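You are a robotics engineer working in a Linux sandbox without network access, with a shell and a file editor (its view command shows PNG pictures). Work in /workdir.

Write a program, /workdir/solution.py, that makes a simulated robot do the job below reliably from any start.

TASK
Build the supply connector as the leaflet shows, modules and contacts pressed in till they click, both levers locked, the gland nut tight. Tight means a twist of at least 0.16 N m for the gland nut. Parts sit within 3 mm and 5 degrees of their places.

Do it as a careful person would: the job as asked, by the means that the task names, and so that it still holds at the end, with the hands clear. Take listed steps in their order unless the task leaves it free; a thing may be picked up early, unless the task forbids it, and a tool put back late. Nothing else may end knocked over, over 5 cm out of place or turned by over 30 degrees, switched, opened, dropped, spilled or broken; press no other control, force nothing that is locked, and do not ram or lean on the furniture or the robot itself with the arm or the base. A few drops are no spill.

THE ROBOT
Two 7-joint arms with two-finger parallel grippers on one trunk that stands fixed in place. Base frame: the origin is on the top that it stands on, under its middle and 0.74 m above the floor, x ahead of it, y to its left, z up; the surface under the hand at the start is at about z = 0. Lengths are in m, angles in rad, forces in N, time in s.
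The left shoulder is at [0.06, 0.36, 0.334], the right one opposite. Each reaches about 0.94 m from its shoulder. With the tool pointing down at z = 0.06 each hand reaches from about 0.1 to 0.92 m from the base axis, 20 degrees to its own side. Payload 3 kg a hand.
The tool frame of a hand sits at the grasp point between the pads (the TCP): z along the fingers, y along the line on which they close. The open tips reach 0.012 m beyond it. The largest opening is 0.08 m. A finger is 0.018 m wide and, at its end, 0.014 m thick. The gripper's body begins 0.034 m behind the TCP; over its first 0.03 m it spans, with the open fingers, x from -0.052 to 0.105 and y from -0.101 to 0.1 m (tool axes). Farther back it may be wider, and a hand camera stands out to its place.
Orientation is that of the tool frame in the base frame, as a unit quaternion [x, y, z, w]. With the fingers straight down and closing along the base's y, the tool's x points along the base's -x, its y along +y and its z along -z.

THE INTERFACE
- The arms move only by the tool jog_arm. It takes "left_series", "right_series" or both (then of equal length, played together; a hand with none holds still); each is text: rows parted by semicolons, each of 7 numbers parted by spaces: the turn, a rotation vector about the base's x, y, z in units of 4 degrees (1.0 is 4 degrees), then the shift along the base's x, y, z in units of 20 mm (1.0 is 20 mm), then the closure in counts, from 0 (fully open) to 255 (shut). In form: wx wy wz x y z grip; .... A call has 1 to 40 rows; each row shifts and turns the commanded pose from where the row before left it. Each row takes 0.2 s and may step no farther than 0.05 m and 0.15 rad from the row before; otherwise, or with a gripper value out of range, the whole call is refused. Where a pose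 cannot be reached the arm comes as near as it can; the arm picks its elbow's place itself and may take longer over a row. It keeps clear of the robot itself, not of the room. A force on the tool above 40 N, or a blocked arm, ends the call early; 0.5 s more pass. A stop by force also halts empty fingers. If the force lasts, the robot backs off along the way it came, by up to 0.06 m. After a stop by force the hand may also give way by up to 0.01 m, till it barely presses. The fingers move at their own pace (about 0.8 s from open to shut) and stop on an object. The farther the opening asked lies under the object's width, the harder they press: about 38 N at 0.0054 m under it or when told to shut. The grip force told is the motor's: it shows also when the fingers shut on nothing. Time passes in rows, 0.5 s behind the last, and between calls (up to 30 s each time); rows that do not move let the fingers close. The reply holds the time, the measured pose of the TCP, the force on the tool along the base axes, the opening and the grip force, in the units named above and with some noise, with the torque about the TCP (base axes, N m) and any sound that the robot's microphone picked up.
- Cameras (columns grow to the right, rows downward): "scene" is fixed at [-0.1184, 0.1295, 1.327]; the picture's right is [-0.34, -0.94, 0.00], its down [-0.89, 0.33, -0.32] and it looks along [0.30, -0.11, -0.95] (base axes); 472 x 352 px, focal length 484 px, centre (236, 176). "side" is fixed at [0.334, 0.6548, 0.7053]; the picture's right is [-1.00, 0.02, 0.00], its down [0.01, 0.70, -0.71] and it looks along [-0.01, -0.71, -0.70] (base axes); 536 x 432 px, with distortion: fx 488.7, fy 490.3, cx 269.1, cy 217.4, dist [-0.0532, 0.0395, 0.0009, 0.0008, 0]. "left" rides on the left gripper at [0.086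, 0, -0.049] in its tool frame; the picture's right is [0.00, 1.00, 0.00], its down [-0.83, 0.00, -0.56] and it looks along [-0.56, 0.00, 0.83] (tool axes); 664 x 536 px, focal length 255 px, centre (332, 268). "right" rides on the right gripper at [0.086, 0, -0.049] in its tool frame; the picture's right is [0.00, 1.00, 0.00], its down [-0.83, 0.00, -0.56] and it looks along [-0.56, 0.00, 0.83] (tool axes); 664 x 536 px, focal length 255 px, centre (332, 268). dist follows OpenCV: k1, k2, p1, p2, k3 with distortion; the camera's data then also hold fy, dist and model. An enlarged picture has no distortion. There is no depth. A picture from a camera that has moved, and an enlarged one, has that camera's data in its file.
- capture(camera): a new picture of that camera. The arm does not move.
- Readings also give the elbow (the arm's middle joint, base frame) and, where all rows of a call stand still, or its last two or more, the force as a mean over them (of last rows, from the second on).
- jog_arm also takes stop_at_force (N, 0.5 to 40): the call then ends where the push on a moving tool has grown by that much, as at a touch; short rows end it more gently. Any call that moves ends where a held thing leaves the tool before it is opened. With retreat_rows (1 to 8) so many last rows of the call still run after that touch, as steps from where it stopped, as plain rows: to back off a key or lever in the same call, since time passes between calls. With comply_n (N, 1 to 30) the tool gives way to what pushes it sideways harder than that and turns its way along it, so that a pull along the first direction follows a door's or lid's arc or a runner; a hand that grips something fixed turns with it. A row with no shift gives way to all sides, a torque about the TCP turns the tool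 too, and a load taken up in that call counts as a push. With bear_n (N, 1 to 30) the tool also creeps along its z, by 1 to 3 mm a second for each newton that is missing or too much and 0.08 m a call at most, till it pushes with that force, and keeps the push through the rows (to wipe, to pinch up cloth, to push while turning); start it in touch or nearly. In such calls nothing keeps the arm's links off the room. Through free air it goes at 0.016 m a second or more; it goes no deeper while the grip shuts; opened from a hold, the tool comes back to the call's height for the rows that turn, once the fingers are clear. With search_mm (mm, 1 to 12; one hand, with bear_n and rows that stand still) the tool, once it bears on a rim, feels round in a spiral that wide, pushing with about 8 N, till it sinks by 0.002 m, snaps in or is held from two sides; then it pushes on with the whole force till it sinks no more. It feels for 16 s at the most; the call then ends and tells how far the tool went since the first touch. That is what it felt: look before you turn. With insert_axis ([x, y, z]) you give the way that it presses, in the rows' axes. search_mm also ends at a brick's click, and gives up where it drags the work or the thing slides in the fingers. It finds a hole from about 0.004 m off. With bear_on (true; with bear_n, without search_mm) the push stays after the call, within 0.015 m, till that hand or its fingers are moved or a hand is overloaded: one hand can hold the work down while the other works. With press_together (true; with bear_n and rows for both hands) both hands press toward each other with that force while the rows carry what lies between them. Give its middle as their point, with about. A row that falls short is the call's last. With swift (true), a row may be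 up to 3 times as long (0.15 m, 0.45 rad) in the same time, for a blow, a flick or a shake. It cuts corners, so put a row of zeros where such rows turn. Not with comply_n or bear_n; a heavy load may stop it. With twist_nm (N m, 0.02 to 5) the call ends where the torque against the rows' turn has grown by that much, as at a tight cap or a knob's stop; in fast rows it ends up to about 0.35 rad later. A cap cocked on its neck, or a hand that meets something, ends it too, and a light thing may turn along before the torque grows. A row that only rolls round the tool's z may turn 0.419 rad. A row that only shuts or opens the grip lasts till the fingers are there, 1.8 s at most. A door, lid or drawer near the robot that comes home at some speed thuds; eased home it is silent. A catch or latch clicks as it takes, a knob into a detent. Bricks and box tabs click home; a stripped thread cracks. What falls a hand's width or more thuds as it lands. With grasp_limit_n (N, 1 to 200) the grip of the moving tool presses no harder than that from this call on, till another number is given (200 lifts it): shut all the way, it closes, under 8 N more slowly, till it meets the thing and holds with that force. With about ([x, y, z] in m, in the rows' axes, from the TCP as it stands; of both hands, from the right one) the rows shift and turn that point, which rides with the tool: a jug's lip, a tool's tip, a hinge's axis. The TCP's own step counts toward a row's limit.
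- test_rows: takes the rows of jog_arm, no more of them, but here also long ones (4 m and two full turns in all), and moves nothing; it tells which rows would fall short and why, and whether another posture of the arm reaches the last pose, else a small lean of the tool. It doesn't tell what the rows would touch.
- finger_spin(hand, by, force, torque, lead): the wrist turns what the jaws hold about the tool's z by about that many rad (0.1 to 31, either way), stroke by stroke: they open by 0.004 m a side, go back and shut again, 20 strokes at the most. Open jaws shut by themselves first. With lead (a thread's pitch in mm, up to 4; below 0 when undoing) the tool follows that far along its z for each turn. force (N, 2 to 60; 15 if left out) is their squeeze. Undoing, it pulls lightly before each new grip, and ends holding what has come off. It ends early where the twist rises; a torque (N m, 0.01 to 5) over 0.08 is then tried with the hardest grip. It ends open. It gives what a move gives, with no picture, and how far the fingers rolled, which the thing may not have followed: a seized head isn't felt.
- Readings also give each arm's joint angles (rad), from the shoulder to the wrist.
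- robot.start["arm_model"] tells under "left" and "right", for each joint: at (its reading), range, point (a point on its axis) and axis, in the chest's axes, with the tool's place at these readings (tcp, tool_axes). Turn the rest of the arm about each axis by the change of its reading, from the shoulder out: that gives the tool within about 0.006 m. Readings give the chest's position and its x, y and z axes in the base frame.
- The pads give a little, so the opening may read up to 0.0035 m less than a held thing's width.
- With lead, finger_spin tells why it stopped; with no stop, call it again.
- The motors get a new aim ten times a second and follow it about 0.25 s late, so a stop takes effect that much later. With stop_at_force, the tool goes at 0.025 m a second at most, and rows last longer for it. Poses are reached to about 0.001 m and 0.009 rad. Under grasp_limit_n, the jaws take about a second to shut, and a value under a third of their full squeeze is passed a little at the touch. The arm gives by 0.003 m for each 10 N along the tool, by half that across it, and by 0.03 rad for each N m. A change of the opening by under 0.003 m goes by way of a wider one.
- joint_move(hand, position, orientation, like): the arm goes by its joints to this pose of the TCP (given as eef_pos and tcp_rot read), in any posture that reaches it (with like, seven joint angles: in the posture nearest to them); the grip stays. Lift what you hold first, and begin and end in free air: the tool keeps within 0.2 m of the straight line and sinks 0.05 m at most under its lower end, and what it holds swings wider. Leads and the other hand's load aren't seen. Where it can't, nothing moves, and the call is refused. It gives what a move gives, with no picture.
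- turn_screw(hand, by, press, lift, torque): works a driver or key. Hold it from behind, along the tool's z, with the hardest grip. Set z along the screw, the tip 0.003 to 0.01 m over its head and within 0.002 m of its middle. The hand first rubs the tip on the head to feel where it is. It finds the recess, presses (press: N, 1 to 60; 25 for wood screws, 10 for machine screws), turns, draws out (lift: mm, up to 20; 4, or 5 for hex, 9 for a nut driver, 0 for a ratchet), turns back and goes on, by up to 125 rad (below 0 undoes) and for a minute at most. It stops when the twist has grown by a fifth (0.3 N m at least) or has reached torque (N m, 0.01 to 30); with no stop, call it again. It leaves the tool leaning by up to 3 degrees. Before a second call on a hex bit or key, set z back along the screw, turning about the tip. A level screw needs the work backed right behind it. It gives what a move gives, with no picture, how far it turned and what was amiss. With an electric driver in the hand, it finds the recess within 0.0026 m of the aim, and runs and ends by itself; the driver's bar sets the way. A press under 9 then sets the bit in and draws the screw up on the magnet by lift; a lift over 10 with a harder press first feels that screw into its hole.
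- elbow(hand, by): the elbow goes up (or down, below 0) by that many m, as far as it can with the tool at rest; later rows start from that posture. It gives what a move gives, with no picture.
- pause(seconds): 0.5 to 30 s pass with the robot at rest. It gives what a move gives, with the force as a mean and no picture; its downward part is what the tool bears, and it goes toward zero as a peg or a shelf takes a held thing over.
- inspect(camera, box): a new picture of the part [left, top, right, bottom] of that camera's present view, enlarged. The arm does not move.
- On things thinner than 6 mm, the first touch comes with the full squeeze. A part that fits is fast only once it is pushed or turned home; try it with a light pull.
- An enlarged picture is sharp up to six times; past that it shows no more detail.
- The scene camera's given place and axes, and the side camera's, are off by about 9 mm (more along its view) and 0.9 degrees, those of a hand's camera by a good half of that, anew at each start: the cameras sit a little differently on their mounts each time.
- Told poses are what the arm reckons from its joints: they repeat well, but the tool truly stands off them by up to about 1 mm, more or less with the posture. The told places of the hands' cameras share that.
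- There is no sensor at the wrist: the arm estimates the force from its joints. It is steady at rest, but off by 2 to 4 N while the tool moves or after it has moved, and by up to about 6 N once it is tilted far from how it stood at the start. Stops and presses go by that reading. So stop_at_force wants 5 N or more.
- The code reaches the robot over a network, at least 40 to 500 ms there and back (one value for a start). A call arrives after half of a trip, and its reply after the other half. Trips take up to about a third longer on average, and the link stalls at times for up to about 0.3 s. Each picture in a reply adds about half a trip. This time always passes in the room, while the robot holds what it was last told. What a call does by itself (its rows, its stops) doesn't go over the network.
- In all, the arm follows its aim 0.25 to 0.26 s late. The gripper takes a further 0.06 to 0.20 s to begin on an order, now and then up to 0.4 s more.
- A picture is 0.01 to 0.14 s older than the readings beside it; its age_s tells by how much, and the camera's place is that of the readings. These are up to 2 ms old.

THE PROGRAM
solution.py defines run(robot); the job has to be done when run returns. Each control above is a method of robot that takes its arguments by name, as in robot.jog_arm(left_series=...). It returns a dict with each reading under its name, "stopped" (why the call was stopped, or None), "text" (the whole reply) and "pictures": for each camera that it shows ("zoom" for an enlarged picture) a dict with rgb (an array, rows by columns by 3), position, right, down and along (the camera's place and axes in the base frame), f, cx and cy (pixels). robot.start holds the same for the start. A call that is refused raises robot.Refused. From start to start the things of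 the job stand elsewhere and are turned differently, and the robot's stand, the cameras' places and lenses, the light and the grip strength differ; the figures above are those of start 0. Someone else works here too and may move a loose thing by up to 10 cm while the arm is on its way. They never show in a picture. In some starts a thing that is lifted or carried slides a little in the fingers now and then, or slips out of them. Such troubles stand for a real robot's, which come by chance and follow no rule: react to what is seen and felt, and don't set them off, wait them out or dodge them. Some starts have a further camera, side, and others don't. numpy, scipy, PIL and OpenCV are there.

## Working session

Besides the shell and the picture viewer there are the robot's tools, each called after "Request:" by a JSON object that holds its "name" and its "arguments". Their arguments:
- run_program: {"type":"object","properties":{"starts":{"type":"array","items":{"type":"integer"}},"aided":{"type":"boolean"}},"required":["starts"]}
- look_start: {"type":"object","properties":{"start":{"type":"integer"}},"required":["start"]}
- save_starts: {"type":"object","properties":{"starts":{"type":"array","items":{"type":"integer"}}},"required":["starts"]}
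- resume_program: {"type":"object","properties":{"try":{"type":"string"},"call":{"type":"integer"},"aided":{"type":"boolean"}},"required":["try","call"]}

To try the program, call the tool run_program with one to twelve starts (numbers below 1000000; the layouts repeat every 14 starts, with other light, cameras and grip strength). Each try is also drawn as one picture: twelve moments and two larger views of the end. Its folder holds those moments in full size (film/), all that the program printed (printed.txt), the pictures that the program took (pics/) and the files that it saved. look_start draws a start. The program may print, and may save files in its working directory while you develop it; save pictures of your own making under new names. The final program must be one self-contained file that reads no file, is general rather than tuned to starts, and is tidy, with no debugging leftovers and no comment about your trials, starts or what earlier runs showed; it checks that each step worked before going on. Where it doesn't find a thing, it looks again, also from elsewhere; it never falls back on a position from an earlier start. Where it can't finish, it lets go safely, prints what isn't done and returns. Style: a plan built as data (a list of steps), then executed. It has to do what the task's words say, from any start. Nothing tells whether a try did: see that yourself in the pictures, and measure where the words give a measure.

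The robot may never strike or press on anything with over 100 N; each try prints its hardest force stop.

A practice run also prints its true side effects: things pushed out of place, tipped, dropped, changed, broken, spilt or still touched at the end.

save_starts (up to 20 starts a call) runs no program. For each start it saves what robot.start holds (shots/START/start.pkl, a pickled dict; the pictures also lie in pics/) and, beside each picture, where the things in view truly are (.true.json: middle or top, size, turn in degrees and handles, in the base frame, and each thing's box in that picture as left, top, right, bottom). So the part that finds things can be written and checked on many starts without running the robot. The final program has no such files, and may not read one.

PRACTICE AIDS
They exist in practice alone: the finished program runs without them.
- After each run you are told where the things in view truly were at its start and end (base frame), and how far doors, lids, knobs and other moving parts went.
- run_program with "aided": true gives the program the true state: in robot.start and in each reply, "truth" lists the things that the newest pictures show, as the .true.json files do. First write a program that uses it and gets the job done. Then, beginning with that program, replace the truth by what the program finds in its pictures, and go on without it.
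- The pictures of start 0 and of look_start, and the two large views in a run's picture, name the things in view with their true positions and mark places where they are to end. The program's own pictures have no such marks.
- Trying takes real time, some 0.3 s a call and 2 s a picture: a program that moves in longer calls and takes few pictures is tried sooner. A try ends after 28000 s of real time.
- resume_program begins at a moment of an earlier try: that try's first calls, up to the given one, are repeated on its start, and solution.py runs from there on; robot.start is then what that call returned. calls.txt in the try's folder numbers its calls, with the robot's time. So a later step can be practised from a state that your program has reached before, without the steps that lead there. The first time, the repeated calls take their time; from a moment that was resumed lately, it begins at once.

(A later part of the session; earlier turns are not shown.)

```bash
cd /workdir && cat src/h_grasps.py src/z_plan.py
```

```text
# ------------------------------------------------------------------ grasps

HOVER = 0.055
LEANS = np.radians([0, 15, 30, 35, 40, 45, 50, 60, 75, 90, 105, 120, 130, 135, 140, 145, 150, 165, 180])
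PLAYS = np.array([16, 10, 6, 4]) * MM      # by how much the fingers open wider than a part that they take
LETTING_GO = 4 * MM


def spots(xs, ys, zs, cost=lambda x, y, z: 0):
    return [(x, y, z, cost(x, y, z)) for x, y, z in product(xs, ys, zs)]


# For each kind: closing lines, each with the width and with places for the middle of the pads and their costs.
# All is in mm and in the part's axes.
GRIPS = {
    "frame": [(X, 38.6, spots([0], range(-56, 57, 14), (20, 22, 9), lambda x, y, z: abs(y) / 30 + abs(z - 20) / 5)),
              (Y, 43.2, spots([0], [0], [19], lambda x, y, z: 3))],
    "module": [(X, 30, spots([0], (-5.5, 0, 5.5), (10, 20, 27, 32), lambda x, y, z: abs(y) / 5 + abs(z - 27) / 6)),
               (Y, 18, spots((-6, 0, 6), [0], (10, 20, 30), lambda x, y, z: 2 + abs(x) / 6)),
               (Z, 36, spots([0], (-5.5, 5.5), [18]))],
    "contact": [(X, 11, spots([0], (0, -4, 4, -6, 6, -8, 8), (24, 28, 32), lambda x, y, z: y * y / 16 + abs(z - 28) / 6)),
                (X, 8, spots([0], (-7, 7, -9, 9), [5], lambda x, y, z: 9)), (Z, 34, spots((-5.5, -8), [0], [17]))],
    "gasket": [(X, 57.2, spots([0], range(-20, 21, 10), (9.5, 10.5), lambda x, y, z: abs(y) / 10 + z - 9.5)),
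               (Y, 5.2, spots((-10, 0, 10), (-79.5, 79.5), [10.5], lambda x, y, z: 3 + abs(x) / 10)),
               (X, 5.2, spots((-26, 26), (-30, 0, 30), [10.5], lambda x, y, z: 3 + abs(y) / 30))],
    "hood": [(X, 55.4, spots([0], range(-36, 37, 12), [52], lambda x, y, z: abs(y) / 10)),
             *[(rot(Z, yaw * DEG) @ X, 27.8, spots([0], [0], (77, 80), lambda x, y, z: z / 3 - 23)) for yaw in range(0, 180, 30)]],
    "plug": [(X, 18.8, spots([0], (-5, 0, 5), (12, 18, 23), lambda x, y, z: abs(y) / 2.5 + abs(z - 23) / 6)),
             (Z, 24, spots([-3], [0], [12]))],
    "nut": [(X, 34, spots([0], (-5, 0, 5), (8, 11.5, 14), lambda x, y, z: abs(y) / 2 + abs(z - 11.5) / 3)),
            (Y, 39.3, spots([0], [0], [9], lambda x, y, z: 4)), (Z, 26, spots([0], [0], [13]))],
}


@dataclass
class Grasp:
    tool: Pose          # in the part's axes
    width: float
    cost: float = 0.0
    openings: tuple = (0, np.inf)       # between which the fingers get past the part


@dataclass
class Goals:
    """Poses that a part may be brought to, each with a surcharge.

    It comes down to them from the height of its approach; with none, it is above them already.
    """
    poses: list
    surcharges: np.ndarray
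    approach: float


@dataclass(frozen=True)
class Nudge:
    """By how much the hand stands off a grasp where there is no room for it; the closing fingers bring the part along."""
    skew: float = 0.0       # about the vertical
    offset: float = 0.0     # along the closing line
    leeway: float = 0.0     # how much of the safety margin round the hand's body is given up

    def apply(self, p, R):
        R = rot(Z, self.skew) @ R
        return p + R[..., 1] * self.offset, R

    def tool(self, pose):
        return Pose(*self.apply(pose.p, pose.R))


NUDGES = sorted((Nudge(skew * DEG, offset * MM, leeway * MM)
                 for skew, offset, leeway in product((0, 17, -17, 30, -30), (0, 12, -12, 26, -26), (0, 4))),
                key=lambda nudge: (nudge.leeway, abs(nudge.skew) + 30 * abs(nudge.offset)))


@dataclass
class Pick:
    """How a hand takes a part."""
    hand: str
    grasp: Grasp
    nudge: Nudge
    pose: Pose          # the part's, among those in which it looks the same
    opening: float
    postures: np.ndarray


def shows_both_ends(held):
    """Whether the hand's camera has both ends of a gasket in its picture."""
    ends = (CAMERA.inv() * held)(np.array([[0, 86, 6], [0, -86, 6]]) * MM)
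    return (np.abs(ends[:, 1]) < ends[:, 2]).all()


@cache
def grasps(kind):
    """The grasps in which the hand's body keeps off the part, the cheapest first."""
    def gap(tool, spheres):
        return (SHAPES[kind].solids.distance(tool(spheres[:, :3])) - spheres[:, 3]).min()

    found = []
    for line, width, places in GRIPS[kind]:
        by_the_ends = line is Z
        leans = np.unique([LEANS, -LEANS]) if SHAPES[kind].symmetry or not by_the_ends else [0]
        for (*spot, cost), lean, closing in product(places, leans, (line, -line)):
            along = rot(line, lean) @ (X if by_the_ends else -Z)
            tool = Pose(np.array(spot) * MM - along * PAD_MIDDLE, np.c_[np.cross(closing, along), closing, along])
            openings = [opening for opening in width * MM + PLAYS if all(
                gap(backed(tool, back), finger_spheres(opening)) > 0.7 * MM for back in (0, 8 * MM, 16 * MM))]
            if openings and gap(tool, HAND_SPHERES) > 2 * MM:
                widest = WIDEST if openings[0] == width * MM + PLAYS[0] else openings[0]
                cost += (6 if by_the_ends else 3 * abs(lean)) + 3 * (kind == "gasket" and not shows_both_ends(tool.inv()))
                found.append(Grasp(tool, width * MM, cost, (openings[-1], widest)))
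    return sorted(found, key=lambda grasp: grasp.cost)


def twins(thing, pose):
    """The poses in which a thing looks the same; a round one has its x level in the first."""
    if thing.shape.symmetry == 0:
        pose = pose * Pose(R=rot(Z, np.arctan2(-pose.R[2, 0], pose.R[2, 1] + 1e-9)))
    angles = np.linspace(0, 2 * np.pi, thing.shape.symmetry or 24, endpoint=False)
    poses = look_alikes(thing.shape, pose) if thing.kind in ("gasket", "plug") else [pose]
    return [pose * Pose(R=rot(Z, angle)) for pose in poses for angle in angles]


def backed(tool, distance=HOVER):
    return tool.shifted(-tool.R[:, 2] * distance)


def room_costs(space, options, poses, play, nudge=None):
    """What it costs for want of room to use each grasp (rows) on a part at each of some poses; inf if it can't be.

    The hand leaves straight up. To take a part (with a nudge, which may be none at all) it comes along its fingers.
    """
    part_p, part_R = np.array([pose.p for pose in poses]), np.array([pose.R for pose in poses])
    p = part_p + np.einsum("kij,nj->nki", part_R, [grasp.tool.p for grasp in options])
    p, R = (nudge or Nudge()).apply(p, part_R @ np.array([grasp.tool.R for grasp in options])[:, None])
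    wider, leeway = (play + 2 * abs(nudge.offset), nudge.leeway) if nudge else (play, 0)
    checks = [(0, 0, wider), (0, 0, -MM), (0.4 * HOVER, 0, LETTING_GO)]
    checks += [(0, 0.4 * HOVER, wider), (0, HOVER, wider)] * bool(nudge)
    widths = np.array([[grasp.width] for grasp in options])
    possible = np.array([[not nudge or grasp.openings[0] <= grasp.width + wider <= grasp.openings[1]] for grasp in options])
    slack = np.where(possible & (R[..., 2, 2] < -0.4) & (np.abs(R[..., 2, 1]) < 0.4), ROOMY, -1)
    for width, (up, back, extra) in product(np.unique(widths), checks):
        rows = (widths == width) & (slack > 0)
        if rows.any():
            there = space.tool_slack(p[rows] + Z * up - R[rows][..., 2] * back, R[rows], width + extra, leeway)
            slack[rows] = np.minimum(slack[rows], there)
    return np.where(slack > 0, MM / (np.abs(slack) + MM) + 4 * np.abs(R[..., 2, 1]) + 1 + R[..., 2, 2], np.inf)


def handiest(cell, space, tools, costs, approach=None, start=None):
    """Cost and number of the best of some tool poses that an arm can come to, and its postures on the way there.

    It comes down from a height, or else along its fingers.
    """
    best = np.inf, None, None
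    for k in np.argsort(costs)[:24]:
        if costs[k] < best[0] - 0.5:
            way = [tools[k].shifted(Z * (approach or HOVER))] + [backed(tools[k])] * (approach is None)
            q, cost = cell.ranked(space.hand, *space.postures_along([tools[k], *way]), start)
            if len(q) and costs[k] + 0.5 * cost[0] < best[0]:
                best = costs[k] + 0.5 * cost[0], k, q
    return best


def plan_pick(cell, thing, goals, nudge=Nudge()):
    """The handiest way to take a thing so that it can be brought to one of some goals; None if there is none."""
    starts, random = twins(thing, thing.pose), np.random.default_rng(cell.tries)
    if not goals.approach:
        starts = [min(starts, key=lambda pose: pose.gap(goals.poses[0])[1])]
    spaces = {hand: cell.space(hand, [thing], other_at_rest=True) for hand in HANDS}
    whims = dict(zip(HANDS, random.uniform(0, max(cell.tries - 1, 0), 2)))
    plays = PLAYS[:2] if nudge.skew else PLAYS
    best_cost, best, options = np.inf, None, grasps(thing.kind)
    for first in range(0, len(options), 40):
        batch = [grasp for grasp in options[first:first + 40] if grasp.cost < best_cost - 1.5]
        if not batch:
            break
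        taking = np.stack([room_costs(spaces["left"], batch, starts, play, nudge) + 0.7 * k
                           for k, play in enumerate(plays)], 2)
        usable = np.flatnonzero(np.isfinite(taking).any((1, 2)))
        if not len(usable):
            continue
        batch, taking = [batch[n] for n in usable], taking[usable]
        leaving = room_costs(spaces["left"], batch, goals.poses, LETTING_GO) + goals.surcharges
        own = [grasp.cost for grasp in batch] + random.uniform(0, max(cell.tries - 1, 0), len(batch))
        least = own + taking.min((1, 2)) + leaving.min(1)
        for n, hand in product(np.argsort(least)[:12], HANDS):
            if least[n] + whims[hand] < best_cost - 1.5:
                grasp, space = batch[n], spaces[hand]
                tools = [nudge.tool(pose * grasp.tool) for pose in starts]
                cost, k, q = handiest(cell, space, tools, taking[n].min(1), start=REST_POSTURE)
                if cost < np.inf:
                    tools = [pose * grasp.tool for pose in goals.poses]
                    cost += own[n] + whims[hand] + handiest(cell, space, tools, leaving[n], goals.approach, q[0])[0]
                if cost < best_cost:
                    opening = grasp.width + plays[taking[n, k].argmin()] + 2 * abs(nudge.offset)
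                    best_cost, best = cost, Pick(hand, grasp, nudge, starts[k], opening, q)
    DEBUG("pick", thing.name, best and (best.hand, show(best.grasp.tool), round(best.opening * 1e3), round(best_cost, 1), nudge))
    return best


def plan_delivery(cell, hand, goals):
    """The number of the best goal for the part as it sits in the fingers, and the postures above it; or Nones."""
    thing, held = cell.loads[hand]
    space, grasp = cell.space(hand), Grasp(held.inv(), max(cell.opening(hand), thing.width))
    space.load = space.load[:0]
    costs = room_costs(space, [grasp], goals.poses, LETTING_GO)[0] + goals.surcharges
    return handiest(cell, space, [pose * grasp.tool for pose in goals.poses], costs, goals.approach)[1:]


def ways_to_lie(thing):
    """The attitudes in which a part may be put down, the most useful first."""
    if thing.kind == "contact":
        return [ON_FACE, np.eye(3)]
    return [np.eye(3), *SORTS[thing.kind].tumbles, UPSIDE_DOWN]


def free_spots(cell, thing):
    """Goals for putting a thing down on open bench."""
    solids = cell.solids([thing]) + FEET + STAND + COLUMNS
    places = np.array(list(product(np.arange(0.2, 0.49, 0.02), cell.housing.p[1] + np.arange(-0.44, 0.45, 0.02), [0.004])))
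    room = solids.distance(places, 0.2) - thing.shape.radius
    merit = np.minimum(room, 0.08) - 0.04 * np.linalg.norm(places - thing.middle, axis=1)
    poses, surcharges = [], []
    for _ in range(4):
        k = merit.argmax()
        for (rank, attitude), yaw in product(enumerate(ways_to_lie(thing)), np.arange(12) * 30 * DEG):
            for spin in (0, np.pi) if attitude[2, 2] < 0.9 else (0,):
                pose = resting(thing.shape, rot(Z, yaw) @ attitude @ rot(Z, spin)).shifted(places[k] * [1, 1, 0])
                if solids.distance(pose(thing.shape.skin), 0.02).min() > 8 * MM:
                    poses += [pose.shifted(Z * drop * MM) for drop in (0, 4)]
                    surcharges += [5 * rank + 20 * (0.08 - merit[k]) + drop for drop in (0, 4)]
        merit = merit - 0.05 * (np.linalg.norm(places - places[k], axis=1) < 0.12)
    return Goals(poses or [thing.pose], np.array(surcharges or [0.0]), HOVER)


# ---------------------------------------------------------------- the plan

@dataclass
class Step:
    title: str
    action: object
    arguments: tuple = ()
    tries: int = 7


def raise_hands(cell):
    for hand in HANDS:
        rise(cell, hand, max(0.36 - cell.tool(hand).p[2], 0))


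def survey(cell):
    search(cell)
    if missing(cell):
        print("Not seen so far:", ", ".join(missing(cell)))


NUT_SEAT = Pose(Z * 72.4 * MM)
PLAN = [
    Step("raising the hands", raise_hands),
    Step("finding the housing", find_housing, tries=2),
    *[Step(f"calibrating the {hand} camera", calibrate, (hand,), 4) for hand in HANDS],
    Step("finding the parts", survey, tries=2),
    Step("the frame in the housing", fit_part, ("frame", "housing", Pose(Z * 40 * MM))),
    *[Step(f"the {name} in the frame", fit_part, (name, "frame", Pose([0, (2.5 - k) * POCKET_PITCH, 3 * MM])))
      for k, name in enumerate(MODULES)],
    *[Step(f"the {name} in the black module", fit_part, (name, "black module", Pose([side * HOLE_OFFSET, 0, 20 * MM])))
      for name, side in zip(SORTS["contact"].names, (1, -1))],
    Step("the gasket on the housing", fit_part, ("gasket", "housing", Pose(Z * 36 * MM))),
    Step("the hood on the housing", fit_part, ("hood", "housing", Pose(Z * 42 * MM))),
    *[Step(f"locking the {name}", lock_lever, (name,), 6) for name in LEVERS],
    Step("the plug in the hood", fit_part, ("plug", "hood", Pose(Z * 66 * MM))),
    Step("the nut on the hood", fit_part, ("nut", "hood", NUT_SEAT)),
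    Step("tightening the nut", tighten_nut, (NUT_SEAT, 68 * MM, 0.3), 4),
]


def recover(cell):
    """After a failed try: lifts the hands clear and puts down what they hold."""
    for hand in HANDS:
        if cell.loads[hand] and cell.loads[hand][0].gives and cell.opening(hand) > 0.054:
            set_down_blindly(cell, hand)    # round the modules the gasket springs back, and slips if it is drawn off
        for _ in range(3):
            try:
                if cell.tool(hand).p[2] < 0.19:
                    rise(cell, hand, min(0.19 - cell.tool(hand).p[2], 0.05))
                if cell.loads[hand]:
                    put_down(cell, hand)
                break
            except (Trouble, cell.robot.Refused) as trouble:
                print(f"While clearing the {hand} hand: {trouble}")
        if cell.loads[hand]:
            set_down_blindly(cell, hand)


def set_down_blindly(cell, hand):
    """Lowers the held part until it touches whatever is under it, and lets it go."""
    thing = cell.loads[hand][0]
    try:
        cell.jog(hand, [cell.tool(hand).shifted(-Z * cell.tool(hand).p[2])], 0.025, stop_at_force=6)
        let_go(cell, hand)
        cell.lose(thing, "was set down out of place")
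    except Lost as lost:
        print(lost)


def carry_out(cell, step):
    for cell.tries in range(step.tries):
        DEBUG("=====", step.title, cell.tries, checkpoint(cell, step))
        try:
            step.action(cell, *step.arguments)
            return True
        except (Trouble, cell.robot.Refused, ValueError, LookupError) as trouble:
            DEBUG("" if isinstance(trouble, (Trouble, cell.robot.Refused)) else "BUG " + traceback.format_exc())
            print(f"Trouble with {step.title}: {trouble}")
            recover(cell)
    return False


def withdraw(cell):
    for hand in HANDS:
        try:
            cell.rest(hand)
        except Trouble as trouble:
            print(f"The {hand} arm stays where it is: {trouble}")


def execute(cell, plan):
    for number, step in enumerate(plan):
        if not carry_out(cell, step):
            print("Not done:", "; ".join(left.title for left in plan[number:]))
            break
    else:
        print("The connector is built.")
    withdraw(cell)


def run(robot):
    execute(Cell(robot), PLAN)
```

```bash
cd /workdir && cat src/i_skills.py
```

```text
# ---------------------------------------------------------------- handling

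@dataclass
class Fitting:
    """How a kind of part goes in. Heights count from its seat, in mm."""
    clear: float        # where it is free of everything
    mouth: float        # where it first meets its guide
    guided: float       # where it may be let go at the latest
    force: float        # how hard it is pressed home, in N
    pads: tuple         # for each press with the fingertips, the places (mm) where they may bear
    clicks: bool = False
    straddle: float = 0.0   # how far the fingers are open for that


FITTINGS = {
    "frame": Fitting(40, 9, 3, 8, ([(0, 41, 16.4)], [(0, -41, 16.4)])),
    "module": Fitting(52, 15, 7, 22, ([(0, 0, 36), (0, 3, 36), (0, -3, 36)],), True),
    "contact": Fitting(45, 16, 7, 25, ([(0, 0, 34), (3, 0, 34), (-3, 0, 34)],), True),
    "gasket": Fitting(80, 13, 7, 8, tuple([(0, side * y, 6) for y in (45, 35, 25)] for side in (1, -1)), straddle=0.049),
    "hood": Fitting(75, 7, 0, 10, ([(0, 45, 66)], [(0, -45, 66)])),
    "plug": Fitting(40, 14, 5, 8, ([(0, 0, 24)],)),
    "nut": Fitting(45, 8, 2, 5, ([(0, 0, 26)],)),
}
DOWN = [0.0, 0.0, -1.0]
SOFT_GRIP, FULL_GRIP = 2, 200      # N


def box_round(thing, margin, pose=None):
    """Corners of a box that holds a thing with a margin."""
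    points = (pose or thing.pose)(thing.shape.skin)
    return (points[:, None] + margin * np.r_[np.eye(3), -np.eye(3)]).reshape(-1, 3)


def convincing(cell, thing, fit):
    """Whether enough of a thing's edges show; a contact mirrors its surroundings and shows fewer."""
    return fit.share > (0.3 if thing.kind == "contact" else 0.4) - 0.03 * min(cell.tries, 4) and fit.amount > 8


def look_in_hand(cell, hand):
    """Measures how the held part sits in the fingers."""
    thing, held = cell.loads[hand]
    if thing.gives:
        thing.squash = min((cell.opening(hand) + 1.2 * MM) / thing.width, 1)
    view = cell.look(hand, box_round(thing, 12 * MM, cell.tool(hand) * held))
    tool, others = cell.tool(hand), cell.solids()

    def fitted(shift, angle):
        start = (tool * held).turned(tool.R[:, 1] * angle, tool(Z * PAD_MIDDLE)).shifted(shift)
        ways = freedom(tool.R.T * np.array([[5], [1], [5]]) * MM, [tool.R[:, 1] * 7 * DEG])
        fit = fit_shape([view], thing.shape, start, ways, others, guesses=2)
        return fit_shape([view], thing.shape, fit.pose, any_way(0.7 * MM, 0.7 * DEG), others, guesses=0)

    fit = fitted(0 * Z, 0)
    shift, angle = fit.pose.gap(tool * held)
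    if fit.share < (0.35 if shift < 1.5 * MM and angle < 4 * DEG else 0.5):
        slides = [(-Z * drop * MM, angle * DEG) for drop in (0, 9) for angle in (-26, -13, 0, 13, 26)]
        slides += [(tool.R[:, 0] * along * MM, 0) for along in (-8, 8)]
        slid = max((fitted(*slide) for slide in slides), key=Fit.evidence)
        fit = slid if slid.evidence() > 1.5 * fit.evidence() + 5 else fit
    now = tool.inv() * fit.pose
    if thing.gives and not shows_both_ends(held):
        now = now * Pose(-Y * (held.inv() * now).p[1])
    DEBUG("held", thing.name, "moved", ((now(thing.shape.middle) - held(thing.shape.middle)) * 1e3).round(1), (turn_of(now.R @ held.R.T) / DEG).round(1), "%.2f %d" % (fit.share, fit.amount))
    if not convincing(cell, thing, fit):
        raise Trouble(f"the {thing.name} does not sit in the fingers as it should")
    cell.loads[hand] = thing, now


def look_at_host(cell, hand, host):
    """Where a fitted thing stands as a camera sees it from where it is."""
    view = cell.look(hand, box_round(host, 3 * MM))
    return host_in(cell, hand, view, host)


def host_in(cell, hand, view, host):
    """Where a fitted thing stands in a view, going also by the parts that have clicked into it."""
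    guests = [thing for thing in cell.things.values() if thing.latched_in == host.name]
    poses = [host.pose.inv() * guest.pose for guest in guests]
    shape = Shape(sum((guest.shape.solids.placed(pose) for guest, pose in zip(guests, poses)), host.shape.solids),
                  np.concatenate([host.shape.edges, *(pose(guest.shape.edges) for guest, pose in zip(guests, poses))]),
                  host.shape.barrels)
    others = cell.solids([host, *guests])
    if cell.loads[hand]:
        others += cell.loads[hand][0].shape.solids.placed(cell.tool(hand) * cell.loads[hand][1])
    ways = freedom([X * 3 * MM, Y * 3.5 * MM, Z * 0.7 * MM], [Z * DEG])
    fit = fit_shape([view], shape, host.pose, ways, others, guesses=3)
    DEBUG("host", host.name, show(fit.pose), "moved", ((fit.pose.p - host.pose.p) * 1e3).round(1), "%.2f %d" % (fit.share, fit.amount))
    return fit.pose if fit.share > 0.3 and fit.amount > 25 else host.pose


def rise(cell, hand, height=HOVER):
    """Straight up from where the hand is, as far as the arm reaches."""
    cell.jog(hand, [cell.aims[hand].shifted(Z * height)], 0.07, rest=1)


def let_go(cell, hand):
    thing, held = cell.loads[hand]
    thing.pose, thing.squash, cell.loads[hand] = cell.tool(hand) * held, 1.0, None
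    cell.aims[hand] = cell.tool(hand)
    cell.set_fingers(hand, max(cell.opening(hand), thing.width) + LETTING_GO, grasp_limit_n=FULL_GRIP)
    rise(cell, hand)


def take(cell, thing, pick, lift=HOVER):
    """Looks at a part from above it, grips it and lifts it."""
    hand, thing.pose, thing.width = pick.hand, pick.pose, pick.grasp.width
    cell.take_turn(hand)
    cell.set_fingers(hand, pick.opening, grasp_limit_n=FULL_GRIP)
    cell.go(hand, pick.postures)
    view = cell.look(hand, box_round(thing, 14 * MM))
    ways = freedom(np.diag([6, 6, 1.5]) * MM, [Z * min(10 * DEG, 6 * MM / thing.shape.radius)])
    fit = fit_shape([view], thing.shape, thing.pose, ways, cell.solids([thing]), guesses=3)
    DEBUG("loose", thing.name, show(fit.pose), "moved", ((fit.pose.p - thing.pose.p) * 1e3).round(1), "%.2f %d" % (fit.share, fit.amount))
    if convincing(cell, thing, fit):
        thing.pose = fit.pose if thing.shape.symmetry or fit.pose.R[2, 2] < 0.99 else Pose(fit.pose.p, thing.pose.R)
    elif not thing.jammed:
        cell.lose(thing, "is not where it was")
    if np.linalg.norm(thing.middle - pick.pose(thing.shape.middle)) > 5 * MM:
        raise Trouble(f"the {thing.name} has shifted")
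    grip = pick.nudge.tool(thing.pose * pick.grasp.tool)
    cell.settle(hand, backed(grip, 0.7 * HOVER), within=0.6 * MM)
    if cell.jog(hand, [grip], 0.025, rest=2, stop_at_force=8) and cell.tool(hand).gap(grip)[0] > 2.5 * MM:
        rise(cell, hand)
        cell.lose(thing, "was in the way of the fingers")
    width = cell.grip(hand, SOFT_GRIP if thing.gives else FULL_GRIP)
    DEBUG("gripped", round(width * 1e3, 1), (cell.tool(hand).p - grip.p) * 1e3)
    if not (0.3 * thing.width if thing.gives else max(thing.width - 4.5 * MM, 1.2 * MM)) < width < thing.width + 2.5 * MM:
        cell.set_fingers(hand, pick.opening, grasp_limit_n=FULL_GRIP)
        rise(cell, hand)
        cell.lose(thing, "was not between the fingers")
    cell.loads[hand], thing.jammed = (thing, cell.tool(hand).inv() * grip * pick.grasp.tool.inv()), False
    rise(cell, hand, lift)
    look_in_hand(cell, hand)


def deliver(cell, hand, goals):
    """Brings the held part above the handiest of some goals; tells which."""
    number, q = plan_delivery(cell, hand, goals)
    if number is None:
        raise Trouble(f"the {cell.loads[hand][0].name} cannot be brought there as it is held")
    if goals.approach:
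        cell.go(hand, q)
    return number


def put_down(cell, hand):
    """Sets the held part down on open bench."""
    thing = cell.loads[hand][0]
    goals = free_spots(cell, thing)
    goal = goals.poses[deliver(cell, hand, goals)]
    try:
        look_in_hand(cell, hand)
    except Lost:
        raise
    except Trouble:
        print(f"Putting the {thing.name} down by feel.")
    home = goal * cell.loads[hand][1].inv()
    cell.jog(hand, [home.shifted(Z * 0.02)], 0.06)
    cell.jog(hand, [home.shifted(-Z * MM)], 0.012, stop_at_force=6)
    let_go(cell, hand)
    thing.pose = goal.shifted(-Z * thing.shape.solids.placed(goal).lowest())


def regrip(cell, thing):
    """Moves a part that cannot go straight to its seat onto open bench, turning it upright as far as may be."""
    goals = free_spots(cell, thing)
    for nudge in NUDGES:
        pick = plan_pick(cell, thing, goals, nudge)
        if pick:
            take(cell, thing, pick)
            return put_down(cell, pick.hand)
    cell.lose(thing, "cannot be gripped where it seems to lie")


# ----------------------------------------------------------------- fitting

def encircles(thing, seat):
    """Whether a part is the gasket and lies round the modules, where it must not be swung about."""
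    offset = seat.inv() * thing.pose
    return thing.kind == "gasket" and np.hypot(*offset.p[:2]) < 0.02 and offset.p[2] < 0.05 and abs(offset.R[1, 1]) > 0.95


def seat_goals(thing, seat):
    fitting, there = FITTINGS[thing.kind], encircles(thing, seat)
    lifts = np.unique(np.linspace(0, fitting.guided, 4)) * MM
    poses = [twin.shifted(Z * lift) for twin in ([seat] if there else twins(thing, seat)) for lift in lifts]
    return Goals(poses, np.resize(lifts, len(poses)) / (4 * MM), 0.0 if there else fitting.clear * MM)


def line_up(cell, hand, host, seat, height):
    """Brings the held part to a height above its seat, by sight; returns the tool's pose for the seat itself."""
    for round_ in range(4):
        look_in_hand(cell, hand)
        home = look_at_host(cell, hand, host) * seat * cell.loads[hand][1].inv()
        miss = np.linalg.norm((home.p - cell.tool(hand).p)[:2])
        cell.settle(hand, home.shifted(Z * (height + 8 * MM * (round_ == 0))), 0.06)
        if round_ and miss < 1.5 * MM:
            break
    return home


def insert(cell, hand, host, seat, lift):
    """Lowers the held part into its guide, down to a lift above its seat, and presses it home if that is none.

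    Returns by how much the hand felt it too high; a soft part tells nothing.
    """
    thing = cell.loads[hand][0]
    fitting = FITTINGS[thing.kind]
    for _ in range(2):
        if thing.kind == "gasket":
            line_up(cell, hand, host, seat, 0.04)
        home = line_up(cell, hand, host, seat, (fitting.mouth + 4) * MM)

        def height():
            return cell.tool(hand).p[2] - home.p[2]

        depth = lift + 1.5 * MM if thing.kind == "gasket" else lift or -2 * MM
        cell.jog(hand, [home.shifted(Z * depth)], 0.01, rest=2, stop_at_force=10 if fitting.force > 5 else 6)
        DEBUG("in", ((cell.tool(hand).p - home.p) * 1e3).round(1), cell.force(hand), "lift", lift * 1e3)
        inside = max(lift + 2.5 * MM, 0.5 * fitting.mouth * MM)
        if height() > inside:
            cell.jog(hand, [], rest=4, bear_n=min(fitting.force, 12), search_mm=4, insert_axis=DOWN)
            DEBUG("search", ((cell.tool(hand).p - home.p) * 1e3).round(1), cell.force(hand), cell.now["text"][-300:])
        if height() < inside:
            break
        rise(cell, hand, (fitting.mouth + 14) * MM - height())
    else:
        raise Trouble(f"the {thing.name} does not go in")
    if not lift and thing.kind not in ("gasket", "nut"):
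        push_home(cell, hand, home, fitting)
    return np.inf if thing.kind == "gasket" else height()


def push_home(cell, hand, home, fitting):
    """Pushes straight down with the force for a fitting, and once more harder if that has to click and doesn't."""
    for force in (fitting.force, fitting.force + 7):
        cell.jog(hand, [cell.aims[hand].shifted(Z * (home.p[2] - cell.aims[hand].p[2] - force * 0.5 * MM))], 0.009,
                 rest=2, stop_at_force=force)
        DEBUG("push", force, ((cell.tool(hand).p - home.p) * 1e3).round(1), cell.force(hand), cell.clicks)
        if cell.clicks or not fitting.clicks:
            return


def excess_height(cell, hand, thing, host, seat):
    """Looks by how much a part stands above its seat."""
    view = cell.look(hand, box_round(thing, 16 * MM))
    home, others, fits = host_in(cell, hand, view, host) * seat, cell.solids([thing]), []
    for height in np.arange(0, FITTINGS[thing.kind].mouth + 1, 5) * MM:
        ways = freedom([X * 0.8 * MM, Y * 0.8 * MM, Z * 4 * MM], [Z * DEG])
        fits.append(fit_shape([view], thing.shape, home.shifted(Z * height), ways, others))
    fit = max(fits, key=lambda fit: fit.share - 8 * abs(fit.pose.p[2] - home.p[2]))
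    DEBUG("seated", thing.name, show(fit.pose), ((fit.pose.p - home.p) * 1e3).round(1), "%.2f %d" % (fit.share, fit.amount), "clicks", cell.clicks)
    if fit.share < 0.25:
        cell.lose(thing, "is not in its seat")
    return fit.pose.p[2] - home.p[2]


def reach(cell, tools, costs, opening, without, approach=HOVER):
    """Brings the handier hand above the best of some tool poses; returns the hand and the pose's number."""
    options = []
    for hand in HANDS:
        space = cell.space(hand, without, other_at_rest=True)
        slack = space.tool_slack(np.array([tool.p for tool in tools]), np.array([tool.R for tool in tools]), opening)
        costs_here = np.where(slack > 0, costs + MM / (np.abs(slack) + MM), np.inf)
        options.append((*handiest(cell, space, tools, costs_here, approach), hand))
    _, number, q, hand = min(options, key=lambda option: option[0])
    if number is None:
        raise Trouble("no hand can get there")
    cell.take_turn(hand)
    cell.set_fingers(hand, opening, grasp_limit_n=FULL_GRIP)
    cell.go(hand, q)
    return hand, number


def press(cell, thing, host, seat):
    """Presses a part home with the fingertips; returns the hand and by how much each press found it too high."""
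    fitting, heights = FITTINGS[thing.kind], []
    for spots in fitting.pads:
        yaws = np.array([90, 270] if fitting.straddle else [90, 270, 0, 180]) * DEG
        tips = [seat * Pose(np.array(spot) * MM + Z * FINGER_TIP, pointing_down(yaw)) for spot in spots for yaw in yaws]
        costs = np.repeat(np.arange(len(spots)), len(yaws))
        hand, number = reach(cell, [host.pose * tip.shifted(Z * MM) for tip in tips], costs, fitting.straddle, [thing])
        home = look_at_host(cell, hand, host) * tips[number]
        cell.settle(hand, home.shifted(Z * (fitting.mouth + 5) * MM))
        push_home(cell, hand, home, fitting)
        heights.append(cell.tool(hand).p[2] - home.p[2])
        DEBUG("pressed", np.round(heights[-1] * 1e3, 1), cell.force(hand), cell.clicks)
        rise(cell, hand)
    return hand, np.array(heights)


def in_guide(thing, seat):
    """Whether a part stands in the mouth of its seat."""
    for twin in twins(thing, thing.pose):
        offset = seat.inv() * twin
        if (np.hypot(*offset.p[:2]) < 3 * MM and offset.p[2] < (FITTINGS[thing.kind].mouth - 2) * MM
                and seat.gap(twin)[1] < 12 * DEG):
            return True
    return False


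def put_in(cell, thing, host, seat):
    """Takes a loose part to its seat and lets it go there; returns the hand and by how much it felt too high."""
    goals = seat_goals(thing, host.pose * seat)
    for _ in range(3):
        pick = plan_pick(cell, thing, goals)
        if pick or not goals.approach:
            break
        regrip(cell, thing)
    if not pick:
        raise Trouble(f"no grip takes the {thing.name} to its seat")
    take(cell, thing, pick, HOVER if goals.approach else 0.02)
    goal = host.pose.inv() * goals.poses[deliver(cell, pick.hand, goals)]
    cell.clicks, lift = 0, round(goal.p[2] - seat.p[2], 4)
    felt = insert(cell, pick.hand, host, goal.shifted(-Z * lift), lift)
    let_go(cell, pick.hand)
    return pick.hand, felt


def is_home(cell, hand, thing, host, seat, felt):
    """Whether a part that felt too high by so much is home: by its click, or else by sight."""
    if FITTINGS[thing.kind].clicks:
        return felt < 3 * MM if cell.clicks else felt < 1.2 * MM and cell.tries > 1
    leeway = 0.25 * MM * cell.tries
    return felt < 2 * MM + leeway and excess_height(cell, hand, thing, host, seat) < 3 * MM + 2 * leeway


def fit_part(cell, name, host_name, seat):
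    """Puts a part into its seat on a host, presses it home and checks that it is."""
    if name not in cell.things:
        search(cell, cell.last_seen)
    if name not in cell.things:
        raise Trouble(f"the {name} is nowhere to be seen")
    thing, host = cell.things[name], cell.things[host_name]
    fitting, hand, felt = FITTINGS[thing.kind], None, np.inf
    if thing.jammed or not in_guide(thing, host.pose * seat):
        hand, felt = put_in(cell, thing, host, seat)
    thing.pose = host.pose * seat
    if not is_home(cell, hand, thing, host, seat, felt):
        hand, heights = press(cell, thing, host, seat)
        if heights.min() < -0.4 * MM * max(fitting.force, 8):
            cell.lose(thing, "is not in its seat")
        if heights.max() > 5 * MM:
            thing.pose, thing.jammed = thing.pose.shifted(Z * heights.mean()), True
            look_closely(cell, thing)
        if thing.jammed or not is_home(cell, hand, thing, host, seat, heights.max()):
            raise Trouble(f"the {name} does not go home")
    thing.fitted, thing.latched_in = True, host_name * fitting.clicks


# ------------------------------------------------------- levers and the nut

def lever_path(base, name, R, angles):
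    """Tool poses that keep the pads on a lever's roller at some angles; a hand that isn't level stays further back."""
    depth = PAD_MIDDLE + 0.025 * abs(R[2, 1])
    return [Pose((base * lever_pose(name, angle)).p - R[:, 2] * depth, R) for angle in angles]


def reach_lever(cell, lever, start):
    """Brings an open hand before a lever that is raised by an angle; returns the hand and its axes.

    Close to the foot of an arm the hand has to tip sideways.
    """
    outward, options = cell.housing.R @ rot(Z, LEVERS[lever.name]) @ Y, []
    for hand, lean, side, tip in product(HANDS, np.radians([25, 15, 35, 45, 55]), (1, -1), np.radians([0, 6, -6])):
        along, closing = -Z * np.cos(lean) - outward * np.sin(lean), side * np.cross(outward, Z)
        R = np.c_[np.cross(closing, along), closing, along] @ rot(X, tip)
        path = lever_path(cell.housing, lever.name, R, np.linspace(LEVER_TRAVEL, start, 5))
        path = [backed(path[0], 0.04), *path, backed(path[-1])]
        space = cell.space(hand, [lever], other_at_rest=True)
        slack = space.tool_slack(np.array([tool.p for tool in path]), R, WIDEST, 5 * MM * bool(tip)).min()
        q, cost = cell.ranked(hand, *space.postures_along(path), REST_POSTURE) if slack > 0 else ((), ())
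        if len(q):
            cost = 0.5 * cost[0] + 3 * abs(lean - 25 * DEG) + 30 * abs(tip) + 3 * MM / (slack + MM)
            options.append((cost, len(options), hand, R, q))
    if not options:
        raise Trouble(f"no hand can get at the {lever.name}")
    _, _, hand, R, q = sorted(options)[cell.tries // 2 % len(options)]
    DEBUG("lever", hand, R[:, 2], R[:, 1], [round(option[0], 1) for option in sorted(options)])
    cell.take_turn(hand)
    cell.set_fingers(hand, WIDEST, grasp_limit_n=FULL_GRIP)
    cell.go(hand, q)
    return hand, R


def grips_lever(cell, hand):
    return abs(cell.set_fingers(hand, 0) - LEVER_WIDTH) < 5 * MM


def lock_lever(cell, name):
    """Takes a lever by the ends of its roller, swings it up to its stop and feels that it stays there."""
    lever, start = cell.things[name], (0, 1, 0, 0.5)[cell.tries % 4] * LEVER_TRAVEL
    hand, R = reach_lever(cell, lever, start)
    base = look_at_host(cell, hand, cell.things["housing"])
    angles = np.arange(start, LEVER_TRAVEL + 9 * DEG, 4 * DEG)
    path, locked = lever_path(base, name, R, angles), False
    cell.settle(hand, backed(path[0], 0.035))
    cell.jog(hand, [path[0]], 0.025, rest=2, stop_at_force=8)
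    if cell.tool(hand).gap(path[0])[0] < 4 * MM and grips_lever(cell, hand):
        unloaded = cell.force(hand)
        stopped = (cell.jog(hand, path[:-4], 0.025, stop_at_force=30)
                   or cell.jog(hand, path[-4:], 0.008, rest=2, stop_at_force=20))
        angle = angles[np.argmin([cell.tool(hand).gap(tool)[0] for tool in path])]
        at_stop = stopped or np.linalg.norm(cell.force(hand) - unloaded) > 10
        DEBUG("swung", ((cell.tool(hand).p - path[-3].p) * 1e3).round(1), cell.force(hand), cell.opening(hand), angle / DEG, at_stop)
        lever.pose, cell.aims[hand] = cell.housing * lever_pose(name, min(angle, LEVER_TRAVEL)), cell.tool(hand)
        cell.set_fingers(hand, WIDEST)
        locked = at_stop and angle > LEVER_TRAVEL - 6 * DEG and grips_lever(cell, hand)
    cell.set_fingers(hand, WIDEST)
    cell.jog(hand, [backed(cell.tool(hand), 0.04)], 0.06, rest=2)
    if not locked:
        raise Trouble(f"the {name} is not locked")


def nut_in(cell, hand, nut, hood):
    """Looks how the nut sits on the hood's thread."""
    view = cell.look(hand, box_round(nut, 0.03))
    base = host_in(cell, hand, view, hood)
    start = base * hood.pose.inv() * nut.pose
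    ways = freedom([X * MM, Y * MM, Z * 5 * MM], [Z * 12 * DEG])
    fit = max((fit_shape([view], nut.shape, start * Pose(R=rot(Z, yaw * DEG)), ways, cell.solids([nut]), guesses=2)
               for yaw in (0, 20, -20)), key=lambda fit: fit.share)
    DEBUG("nut", show(base.inv() * fit.pose), "%.2f" % fit.share)
    if fit.share < 0.3:
        cell.lose(nut, "is not on the thread")
    return fit.pose, (base.inv() * fit.pose).p[2]


def tighten_nut(cell, seat, home, twist):
    """Screws the nut down from its seat on the thread to its home height, until it takes a twist."""
    if "nut" not in cell.things or not cell.things["nut"].fitted:
        fit_part(cell, "nut", "hood", seat)
    nut, hood = cell.things["nut"], cell.things["hood"]
    grip = Pose(Z * (11.5 * MM + PAD_MIDDLE), pointing_down(90 * DEG))
    tools = [twin * grip for twin in twins(nut, nut.pose)]
    hand, number = reach(cell, tools, np.zeros(len(tools)), 0.052, [nut])
    pose, _ = nut_in(cell, hand, nut, hood)
    tool = min((twin * grip for twin in twins(nut, pose)), key=lambda tool: tool.gap(tools[number])[1])
    cell.settle(hand, tool.shifted(Z * 0.03))
    if cell.jog(hand, [tool], 0.025, rest=2, stop_at_force=8) and cell.tool(hand).gap(tool)[0] > 3 * MM:
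        raise Trouble("the fingers do not get round the nut")
    tight = 0
    for _ in range(5):
        reply = cell.ask("finger_spin", hand=hand, by=3.0 if tight else 20.0, force=15, torque=twist, lead=1.5)
        DEBUG("spun", ((cell.tool(hand).p - tool.p) * 1e3).round(1), cell.joints(hand)[6], reply["text"][-400:])
        tight = tight + 1 if "rose to the torque" in reply["text"] else 0
        if tight == 2:
            break
    cell.aims[hand], cell.openings[hand] = cell.tool(hand), max(cell.opening(hand), 0.05)
    rise(cell, hand)
    _, height = nut_in(cell, hand, nut, hood)
    nut.pose = hood.pose * Pose(Z * np.clip(height, home, seat.p[2]))
    if tight < 2 or height > home + 2.2 * MM:
        raise Trouble("the nut is not tight")
```

```bash
cd /workdir && cat src/f_cell.py; grep -n "black module in the frame 0" -A 28 runs/048_start86/calls.log | cut -c1-260 | tail -18
```

```text
# ---------------------------------------------------- the robot in its cell

WIDEST = 0.08
REST_POSTURE = np.array([0.0, -0.45, 0.0, 1.6, 0.0, 1.0, 0.0])
PAD_MIDDLE = 3.5 * MM
FINGER_TIP = 12.5 * MM
CLEAR_SIGHT = rot(Y, -16 * DEG) @ Z     # from the camera through the part of its picture that the fingers leave free


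@dataclass
class Thing:
    name: str
    kind: str
    pose: Pose
    fitted: bool = False
    latched_in: str = ""    # the name of the thing that it has clicked into
    jammed: bool = False    # it stands askew in its seat and has to come out again
    width: float = 0.0      # between the fingers, as it was last taken
    squash: float = 1.0     # the share of its width that the fingers leave a soft thing

    @property
    def shape(self):
        shape = SHAPES.get(self.name, SHAPES[self.kind])
        return shape.narrowed(self.squash) if self.squash < 1 else shape

    @property
    def gives(self):
        """Whether it squashes in the grip that it was last taken in."""
        return self.kind == "gasket" and self.width > 0.02

    @property
    def middle(self):
        return self.pose(self.shape.middle)

    def solids(self):
        return self.shape.solids.placed(self.pose)


def finger_solids(opening):
    half = opening / 2 / MM
    solids = block(21, 101, (-130, -34))
    for side in (-1, 1):
        solids += block(9.5, sorted((side * (half + 0.3), side * (half + 15.5))), (-8, 13))
        solids += block(11, sorted((side * (half + 4), side * (half + 26))), (-34, -6))
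    return solids


class Cell:
    """The robot, what it has last been told, and what is known of the things around it."""

    def __init__(self, robot):
        self.robot, self.now, self.tools, self.clicks = robot, {}, {}, 0
        self.note(robot.start)
        self.things = {}
        self.last_seen = None       # where the part that was lost last has been
        self.searching = True
        self.tries = 0      # how often the present step has failed
        self.mounts = {hand: Pose() for hand in HANDS}
        self.aims = {hand: self.tool(hand) for hand in HANDS}
        self.openings = {hand: WIDEST for hand in HANDS}
        self.loads = {hand: None for hand in HANDS}     # a thing and its pose in the tool's axes

    # readings

    def note(self, reply):
        self.now = {**self.now, "stopped": None, "text": "", **reply}
        self.clicks += sum("heard" in line and ("snap" in line or "click" in line) for line in self.now["text"].splitlines())
        for hand in HANDS:
            if f"{hand}_eef_pos" in reply:
                self.tools[hand] = Pose(reply[f"{hand}_eef_pos"], Rotation.from_quat(reply[f"{hand}_tcp_rot"]).as_matrix())
        return self.now

    def ask(self, control, **arguments):
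        return self.note(getattr(self.robot, control)(**arguments))

    def tool(self, hand):
        return self.tools[hand]

    def joints(self, hand):
        return np.array(self.now[f"{hand}_joint angles"])

    def opening(self, hand):
        return self.now[f"{hand}_opening"]

    def force(self, hand):
        return np.array(self.now[f"{hand}_contact_force"])

    # what is where

    @property
    def housing(self):
        return self.things["housing"].pose

    def set_housing(self, pose):
        self.things["housing"] = Thing("housing", "housing", pose, True)
        self.things.update({name: Thing(name, "lever", pose * lever_pose(name, 0), True) for name in LEVERS})

    def solids(self, without=()):
        """The things on the bench, but for some and those in the hands."""
        skipped = [*without, *(load[0] for load in self.loads.values() if load)]
        return Solids(item for thing in self.things.values() if not any(thing is other for other in skipped)
                      for item in thing.solids().items)

    def lose(self, thing, why):
        """Gives up what was known of a part's place."""
        for hand, load in self.loads.items():
            if load and load[0] is thing:
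                thing.pose, self.loads[hand] = self.tool(hand) * load[1], None
        self.last_seen = thing.middle
        del self.things[thing.name]
        raise Lost(f"the {thing.name} {why}")

    def mind_load(self, hand, stopped):
        if self.loads[hand] and stopped:
            self.ask("pause", seconds=0.8)
        if self.loads[hand] and self.opening(hand) < min(4 * MM, self.loads[hand][0].width / 4):
            self.lose(self.loads[hand][0], "slipped out of the fingers")

    def room(self):
        """The bench top, the limits of the work place, and room for whatever has not been seen yet."""
        solids = block(2000, 2000, (-500, 0))
        if "housing" in self.things:
            limits = block((520, 1500), 2000, (0, 2000)) + block(2000, (-1500, -585), (0, 2000))
            solids += limits.placed(self.housing)
        if "leaflet" not in self.things:
            solids += block((450, 1000), 1000, (0, 270))
        if self.searching:
            solids += block((-100, 1000), 1000, (0, 90))
        return solids

    def space(self, hand, without=(), other_at_rest=False):
        other = HANDS[1 - HANDS.index(hand)]
        other_arm = arm_spheres(link_frames(other, REST_POSTURE if other_at_rest else self.joints(other)))
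        load = None
        if self.loads[hand]:
            thing, held = self.loads[hand]
            load = np.c_[held(thing.shape.skin), np.zeros(len(thing.shape.skin))]
        return Space(hand, self.room() + self.solids(without), other_arm, max(self.opening(hand), 0), load)

    # moves

    def jog(self, hand, poses, speed=0.12, opening=None, rest=0, **options):
        """Straight moves through some poses; returns why the robot stopped short, if it did."""
        if opening is not None:
            self.openings[hand] = opening
        grip = round(255 * (1 - np.clip(self.openings[hand] / WIDEST, 0, 1)))
        path = [self.aims[hand], *stages([self.aims[hand], *poses], 0.2 * speed, min(0.14, 2 * speed))]
        path += path[-1:] * rest
        rows = [" ".join(f"{number:.5f}" for number in (*turn_of(b.R @ a.R.T) / (4 * DEG), *(b.p - a.p) / 0.02))
                + f" {grip}" for a, b in zip(path, path[1:])]
        for first in range(0, len(rows), 40):
            reply = self.ask("jog_arm", **{f"{hand}_series": ";".join(rows[first:first + 40])}, **options)
            self.aims[hand] = path[min(first + 40, len(rows))]
            stopped = reply["stopped"] or ("out of reach" in reply["text"] and "out of reach")
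            if stopped or "bear_n" in options:
                self.aims[hand] = self.tool(hand)
            self.mind_load(hand, stopped)
            if stopped:
                return stopped
        return None

    def settle(self, hand, pose, speed=0.08, within=0.5 * MM):
        """Goes to a pose in free air and takes out what friction in the joints leaves of the way."""
        aim = pose
        for _ in range(3):
            stopped = self.jog(hand, [aim], speed, rest=3)
            if stopped:
                raise Trouble(f"the {hand} hand was stopped: {stopped}")
            miss = pose.p - self.tool(hand).p
            if np.linalg.norm(miss[:2]) < within:
                return
            aim = aim.shifted(0.5 * miss)

    def set_fingers(self, hand, opening, **options):
        self.jog(hand, [], opening=opening, rest=1, **options)
        return self.opening(hand)

    def grip(self, hand, force):
        """Shuts the fingers with a force and waits until they have come to rest; returns their opening."""
        self.set_fingers(hand, 0, grasp_limit_n=force)
        for _ in range(8 if force < 8 else 0):
            before = self.opening(hand)
            self.ask("pause", seconds=1.0)
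            if abs(before - self.opening(hand)) < 0.3 * MM:
                break
        return self.opening(hand)

    def go(self, hand, goals):
        """Takes an arm by its joints to one of some postures (the best first), low and clear of everything."""
        space = self.space(hand)
        for headroom, tries in ((0.06, 30), (0.15, 60), (0.35, 250)):
            path = find_path(space, self.joints(hand), goals[:4], headroom, tries)
            if path:
                break
        else:
            raise Trouble(f"no free way for the {hand} arm")
        for a, b in zip([self.joints(hand), *path], path):
            for q in gentle_legs(hand, a, b):
                self.swing(hand, q)

    def swing(self, hand, q, splits=3):
        """One joint move; where the robot finds no way for it, two shorter ones."""
        pose = Pose(*tool_frames(hand, q))
        try:
            self.ask("joint_move", hand=hand, position=pose.p.tolist(), like=q.tolist(),
                     orientation=Rotation.from_matrix(pose.R).as_quat().tolist())
        except self.robot.Refused as refusal:
            if not splits:
                raise Trouble(f"the {hand} arm cannot go there: {refusal}") from None
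            self.swing(hand, (self.joints(hand) + q) / 2, splits - 1)
            self.swing(hand, q, splits - 1)
            return
        stopped = self.now["stopped"]
        self.aims[hand] = self.tool(hand) if stopped else pose
        self.mind_load(hand, stopped)
        if stopped:
            raise Trouble(f"the {hand} arm was stopped: {stopped}")

    def rest(self, hand):
        if travel(self.joints(hand), REST_POSTURE) > 0.3:
            self.go(hand, REST_POSTURE[None])

    def take_turn(self, hand):
        """Gets the other arm out of the way."""
        self.rest(HANDS[1 - HANDS.index(hand)])

    def ranked(self, hand, q, slack, start=None):
        """Postures and their costs, the handiest first."""
        cost = travel(q, self.joints(hand) if start is None else start) + 2 * (1 - slack / ROOMY) ** 2
        return q[np.argsort(cost)], np.sort(cost)

    # pictures

    def blinds(self, hand):
        """The parts of the robot that may stand in a camera's way."""
        blinds = finger_solids(self.opening(hand)).placed(self.tool(hand)) + FEET + STAND
        for side in HANDS:
            centres = arm_spheres(link_frames(side, self.joints(side)))
            blinds += Solids((Pose(centre), np.full(3, radius), True)
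                             for centre, radius, link in zip(centres, LINK_RADII, LINK_OF) if link < 5 or side != hand)
        return blinds

    def lens(self, hand):
        """The whole view of a hand's camera as it stands, to reckon with; its picture is not a new one."""
        camera = self.tool(hand) * CAMERA
        place = dict(zip(("right", "down", "along"), camera.R.T), position=camera.p)
        return View({**self.robot.start["pictures"][hand], **place}, self.mounts[hand], self.blinds(hand))

    def look(self, hand, points=None):
        """A new picture from a hand's camera, enlarged so that some points fill it."""
        lens = self.lens(hand)
        if points is None:
            picture = self.ask("capture", camera=hand)["pictures"][hand]
        else:
            pixels = np.clip(lens.project(np.reshape(points, (-1, 3))), 0, lens.size)
            half = lens.size / 2 * np.clip((np.ptp(pixels, axis=0) / lens.size).max(), 1 / 6, 1)
            middle = np.clip((pixels.min(0) + pixels.max(0)) / 2, half, lens.size - half)
            box = [int(round(side)) for side in (*(middle - half), *(middle + half))]
            picture = self.ask("inspect", camera=hand, box=box)["pictures"]["zoom"]
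        view = View(picture, self.mounts[hand], lens.blinds)
        self.tools[hand] = view.told * CAMERA.inv()
        return view

    def go_and_see(self, hand, point, eyes, yaws=np.arange(-120, 121, 40) * DEG):
        """Puts a camera at the handiest of some places, looking past the fingers at a point."""
        self.take_turn(hand)
        space, best = self.space(hand), None
        screens = self.solids() + FEET + STAND
        for eye in eyes:
            if screens.hide((point + unit(eye - point) * 0.035)[None], eye)[0]:
                continue
            for yaw in yaws:
                sight = pointing_down(yaw) @ CLEAR_SIGHT
                R = turn(unit(np.cross(sight, point - eye)) * angle_between(sight, point - eye)) @ pointing_down(yaw)
                tool = Pose(eye - R @ CAMERA.p, R)
                if space.tool_slack(tool.p, tool.R) > 0.012:
                    q, cost = self.ranked(hand, *space.postures_along([tool]))
                    if len(q) and (best is None or cost[0] < best[0]):
                        best = cost[0], q
        if best is None:
            raise Trouble(f"the {hand} camera cannot get there")
        self.go(hand, best[1])


def eyes_round(point, distance, bearings, slants):
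    """Places at a distance from a point, at some bearings and slanting from the vertical (in degrees)."""
    return [point + rot(Z, bearing * DEG) @ rot(Y, slant * DEG) @ Z * distance for bearing in bearings for slant in slants]
344-     view 69
345-loose black module [248.24 132.12   3.58] yaw -170.76 tilt 0.00 moved [-0.5 -0.2 -0.4] 0.69 120
346-172 t=296.8 jog_arm right {'right_series': 5} p [248.3 132.1  72.7] F [-0.2, 0.5, 0.7] open 46.2 g 0.1  
347-173 t=299.5 jog_arm right {'right_series': 10, 'stop_at_force': 8} p [248.4 132.3  33.9] F [-0.9, -0.2, 0.1] open 46.2 g 0.1  
348-174 t=301.1 jog_arm right {'right_series': 1, 'grasp_limit_n': 200} p [248.4 132.3  34. ] F [-1.2, -0.3, 0.5] open 29.8 g 37.0  
349-gripped 29.8 [ 0.1568  0.1823 -0.0755]
350-175 t=302.9 jog_arm right {'right_series': 5} p [248.4 131.9  89.8] F [-2.1, -0.2, -0.7] open 29.8 g 36.9  
351-176 t=302.9 inspect right {'box': [226, 288, 425, 449]} p [248.4 131.9  89.8] F [-2.1, -0.2, -0.7] open 29.8 g 36.9  
352-     view 70
353-held black module moved [ 0.1 -0.2 -0.3] [-0.1 -0.2 -0.2] 0.75 122
354-177 t=305.8 joint_move right {} p [ 216.5 -127.8  154.9] F [-1.0, 0.1, 0.6] open 0.0 g 28.8 q [0.461, -0.284, 0.604, 2.819, 0.08, 0.965, -0.721] drift 0.02 stopped (right hand): the held thing left the tool; the commanded pose is now the measured one
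355-178 t=307.4 pause right {'seconds': 0.8} p [ 216.6 -127.8  154.9] F [-0.8, -0.2, 0.3] open 0.0 g 28.6  
356-
357-Trouble with the black module in the frame: the black module slipped out of the fingers
358-179 t=308.9 jog_arm right {'right_series': 4} p [ 216.6 -127.9  190.2] F [-1.0, 0.1, 0.3] open 0.0 g 28.3  
359-STATE 8_1 call 179
360-===== the black module in the frame 1 step 8 cpu 93 rss 525
361-180 t=311.6 joint_move right {} p [203.4 -65.9 233.9] F [-1.1, -0.3, 0.5] open 0.0 g 28.9 q [0.576, -0.494, 0.641, 2.728, 0.119, 1.051, 0.431] drift 0.00 
```

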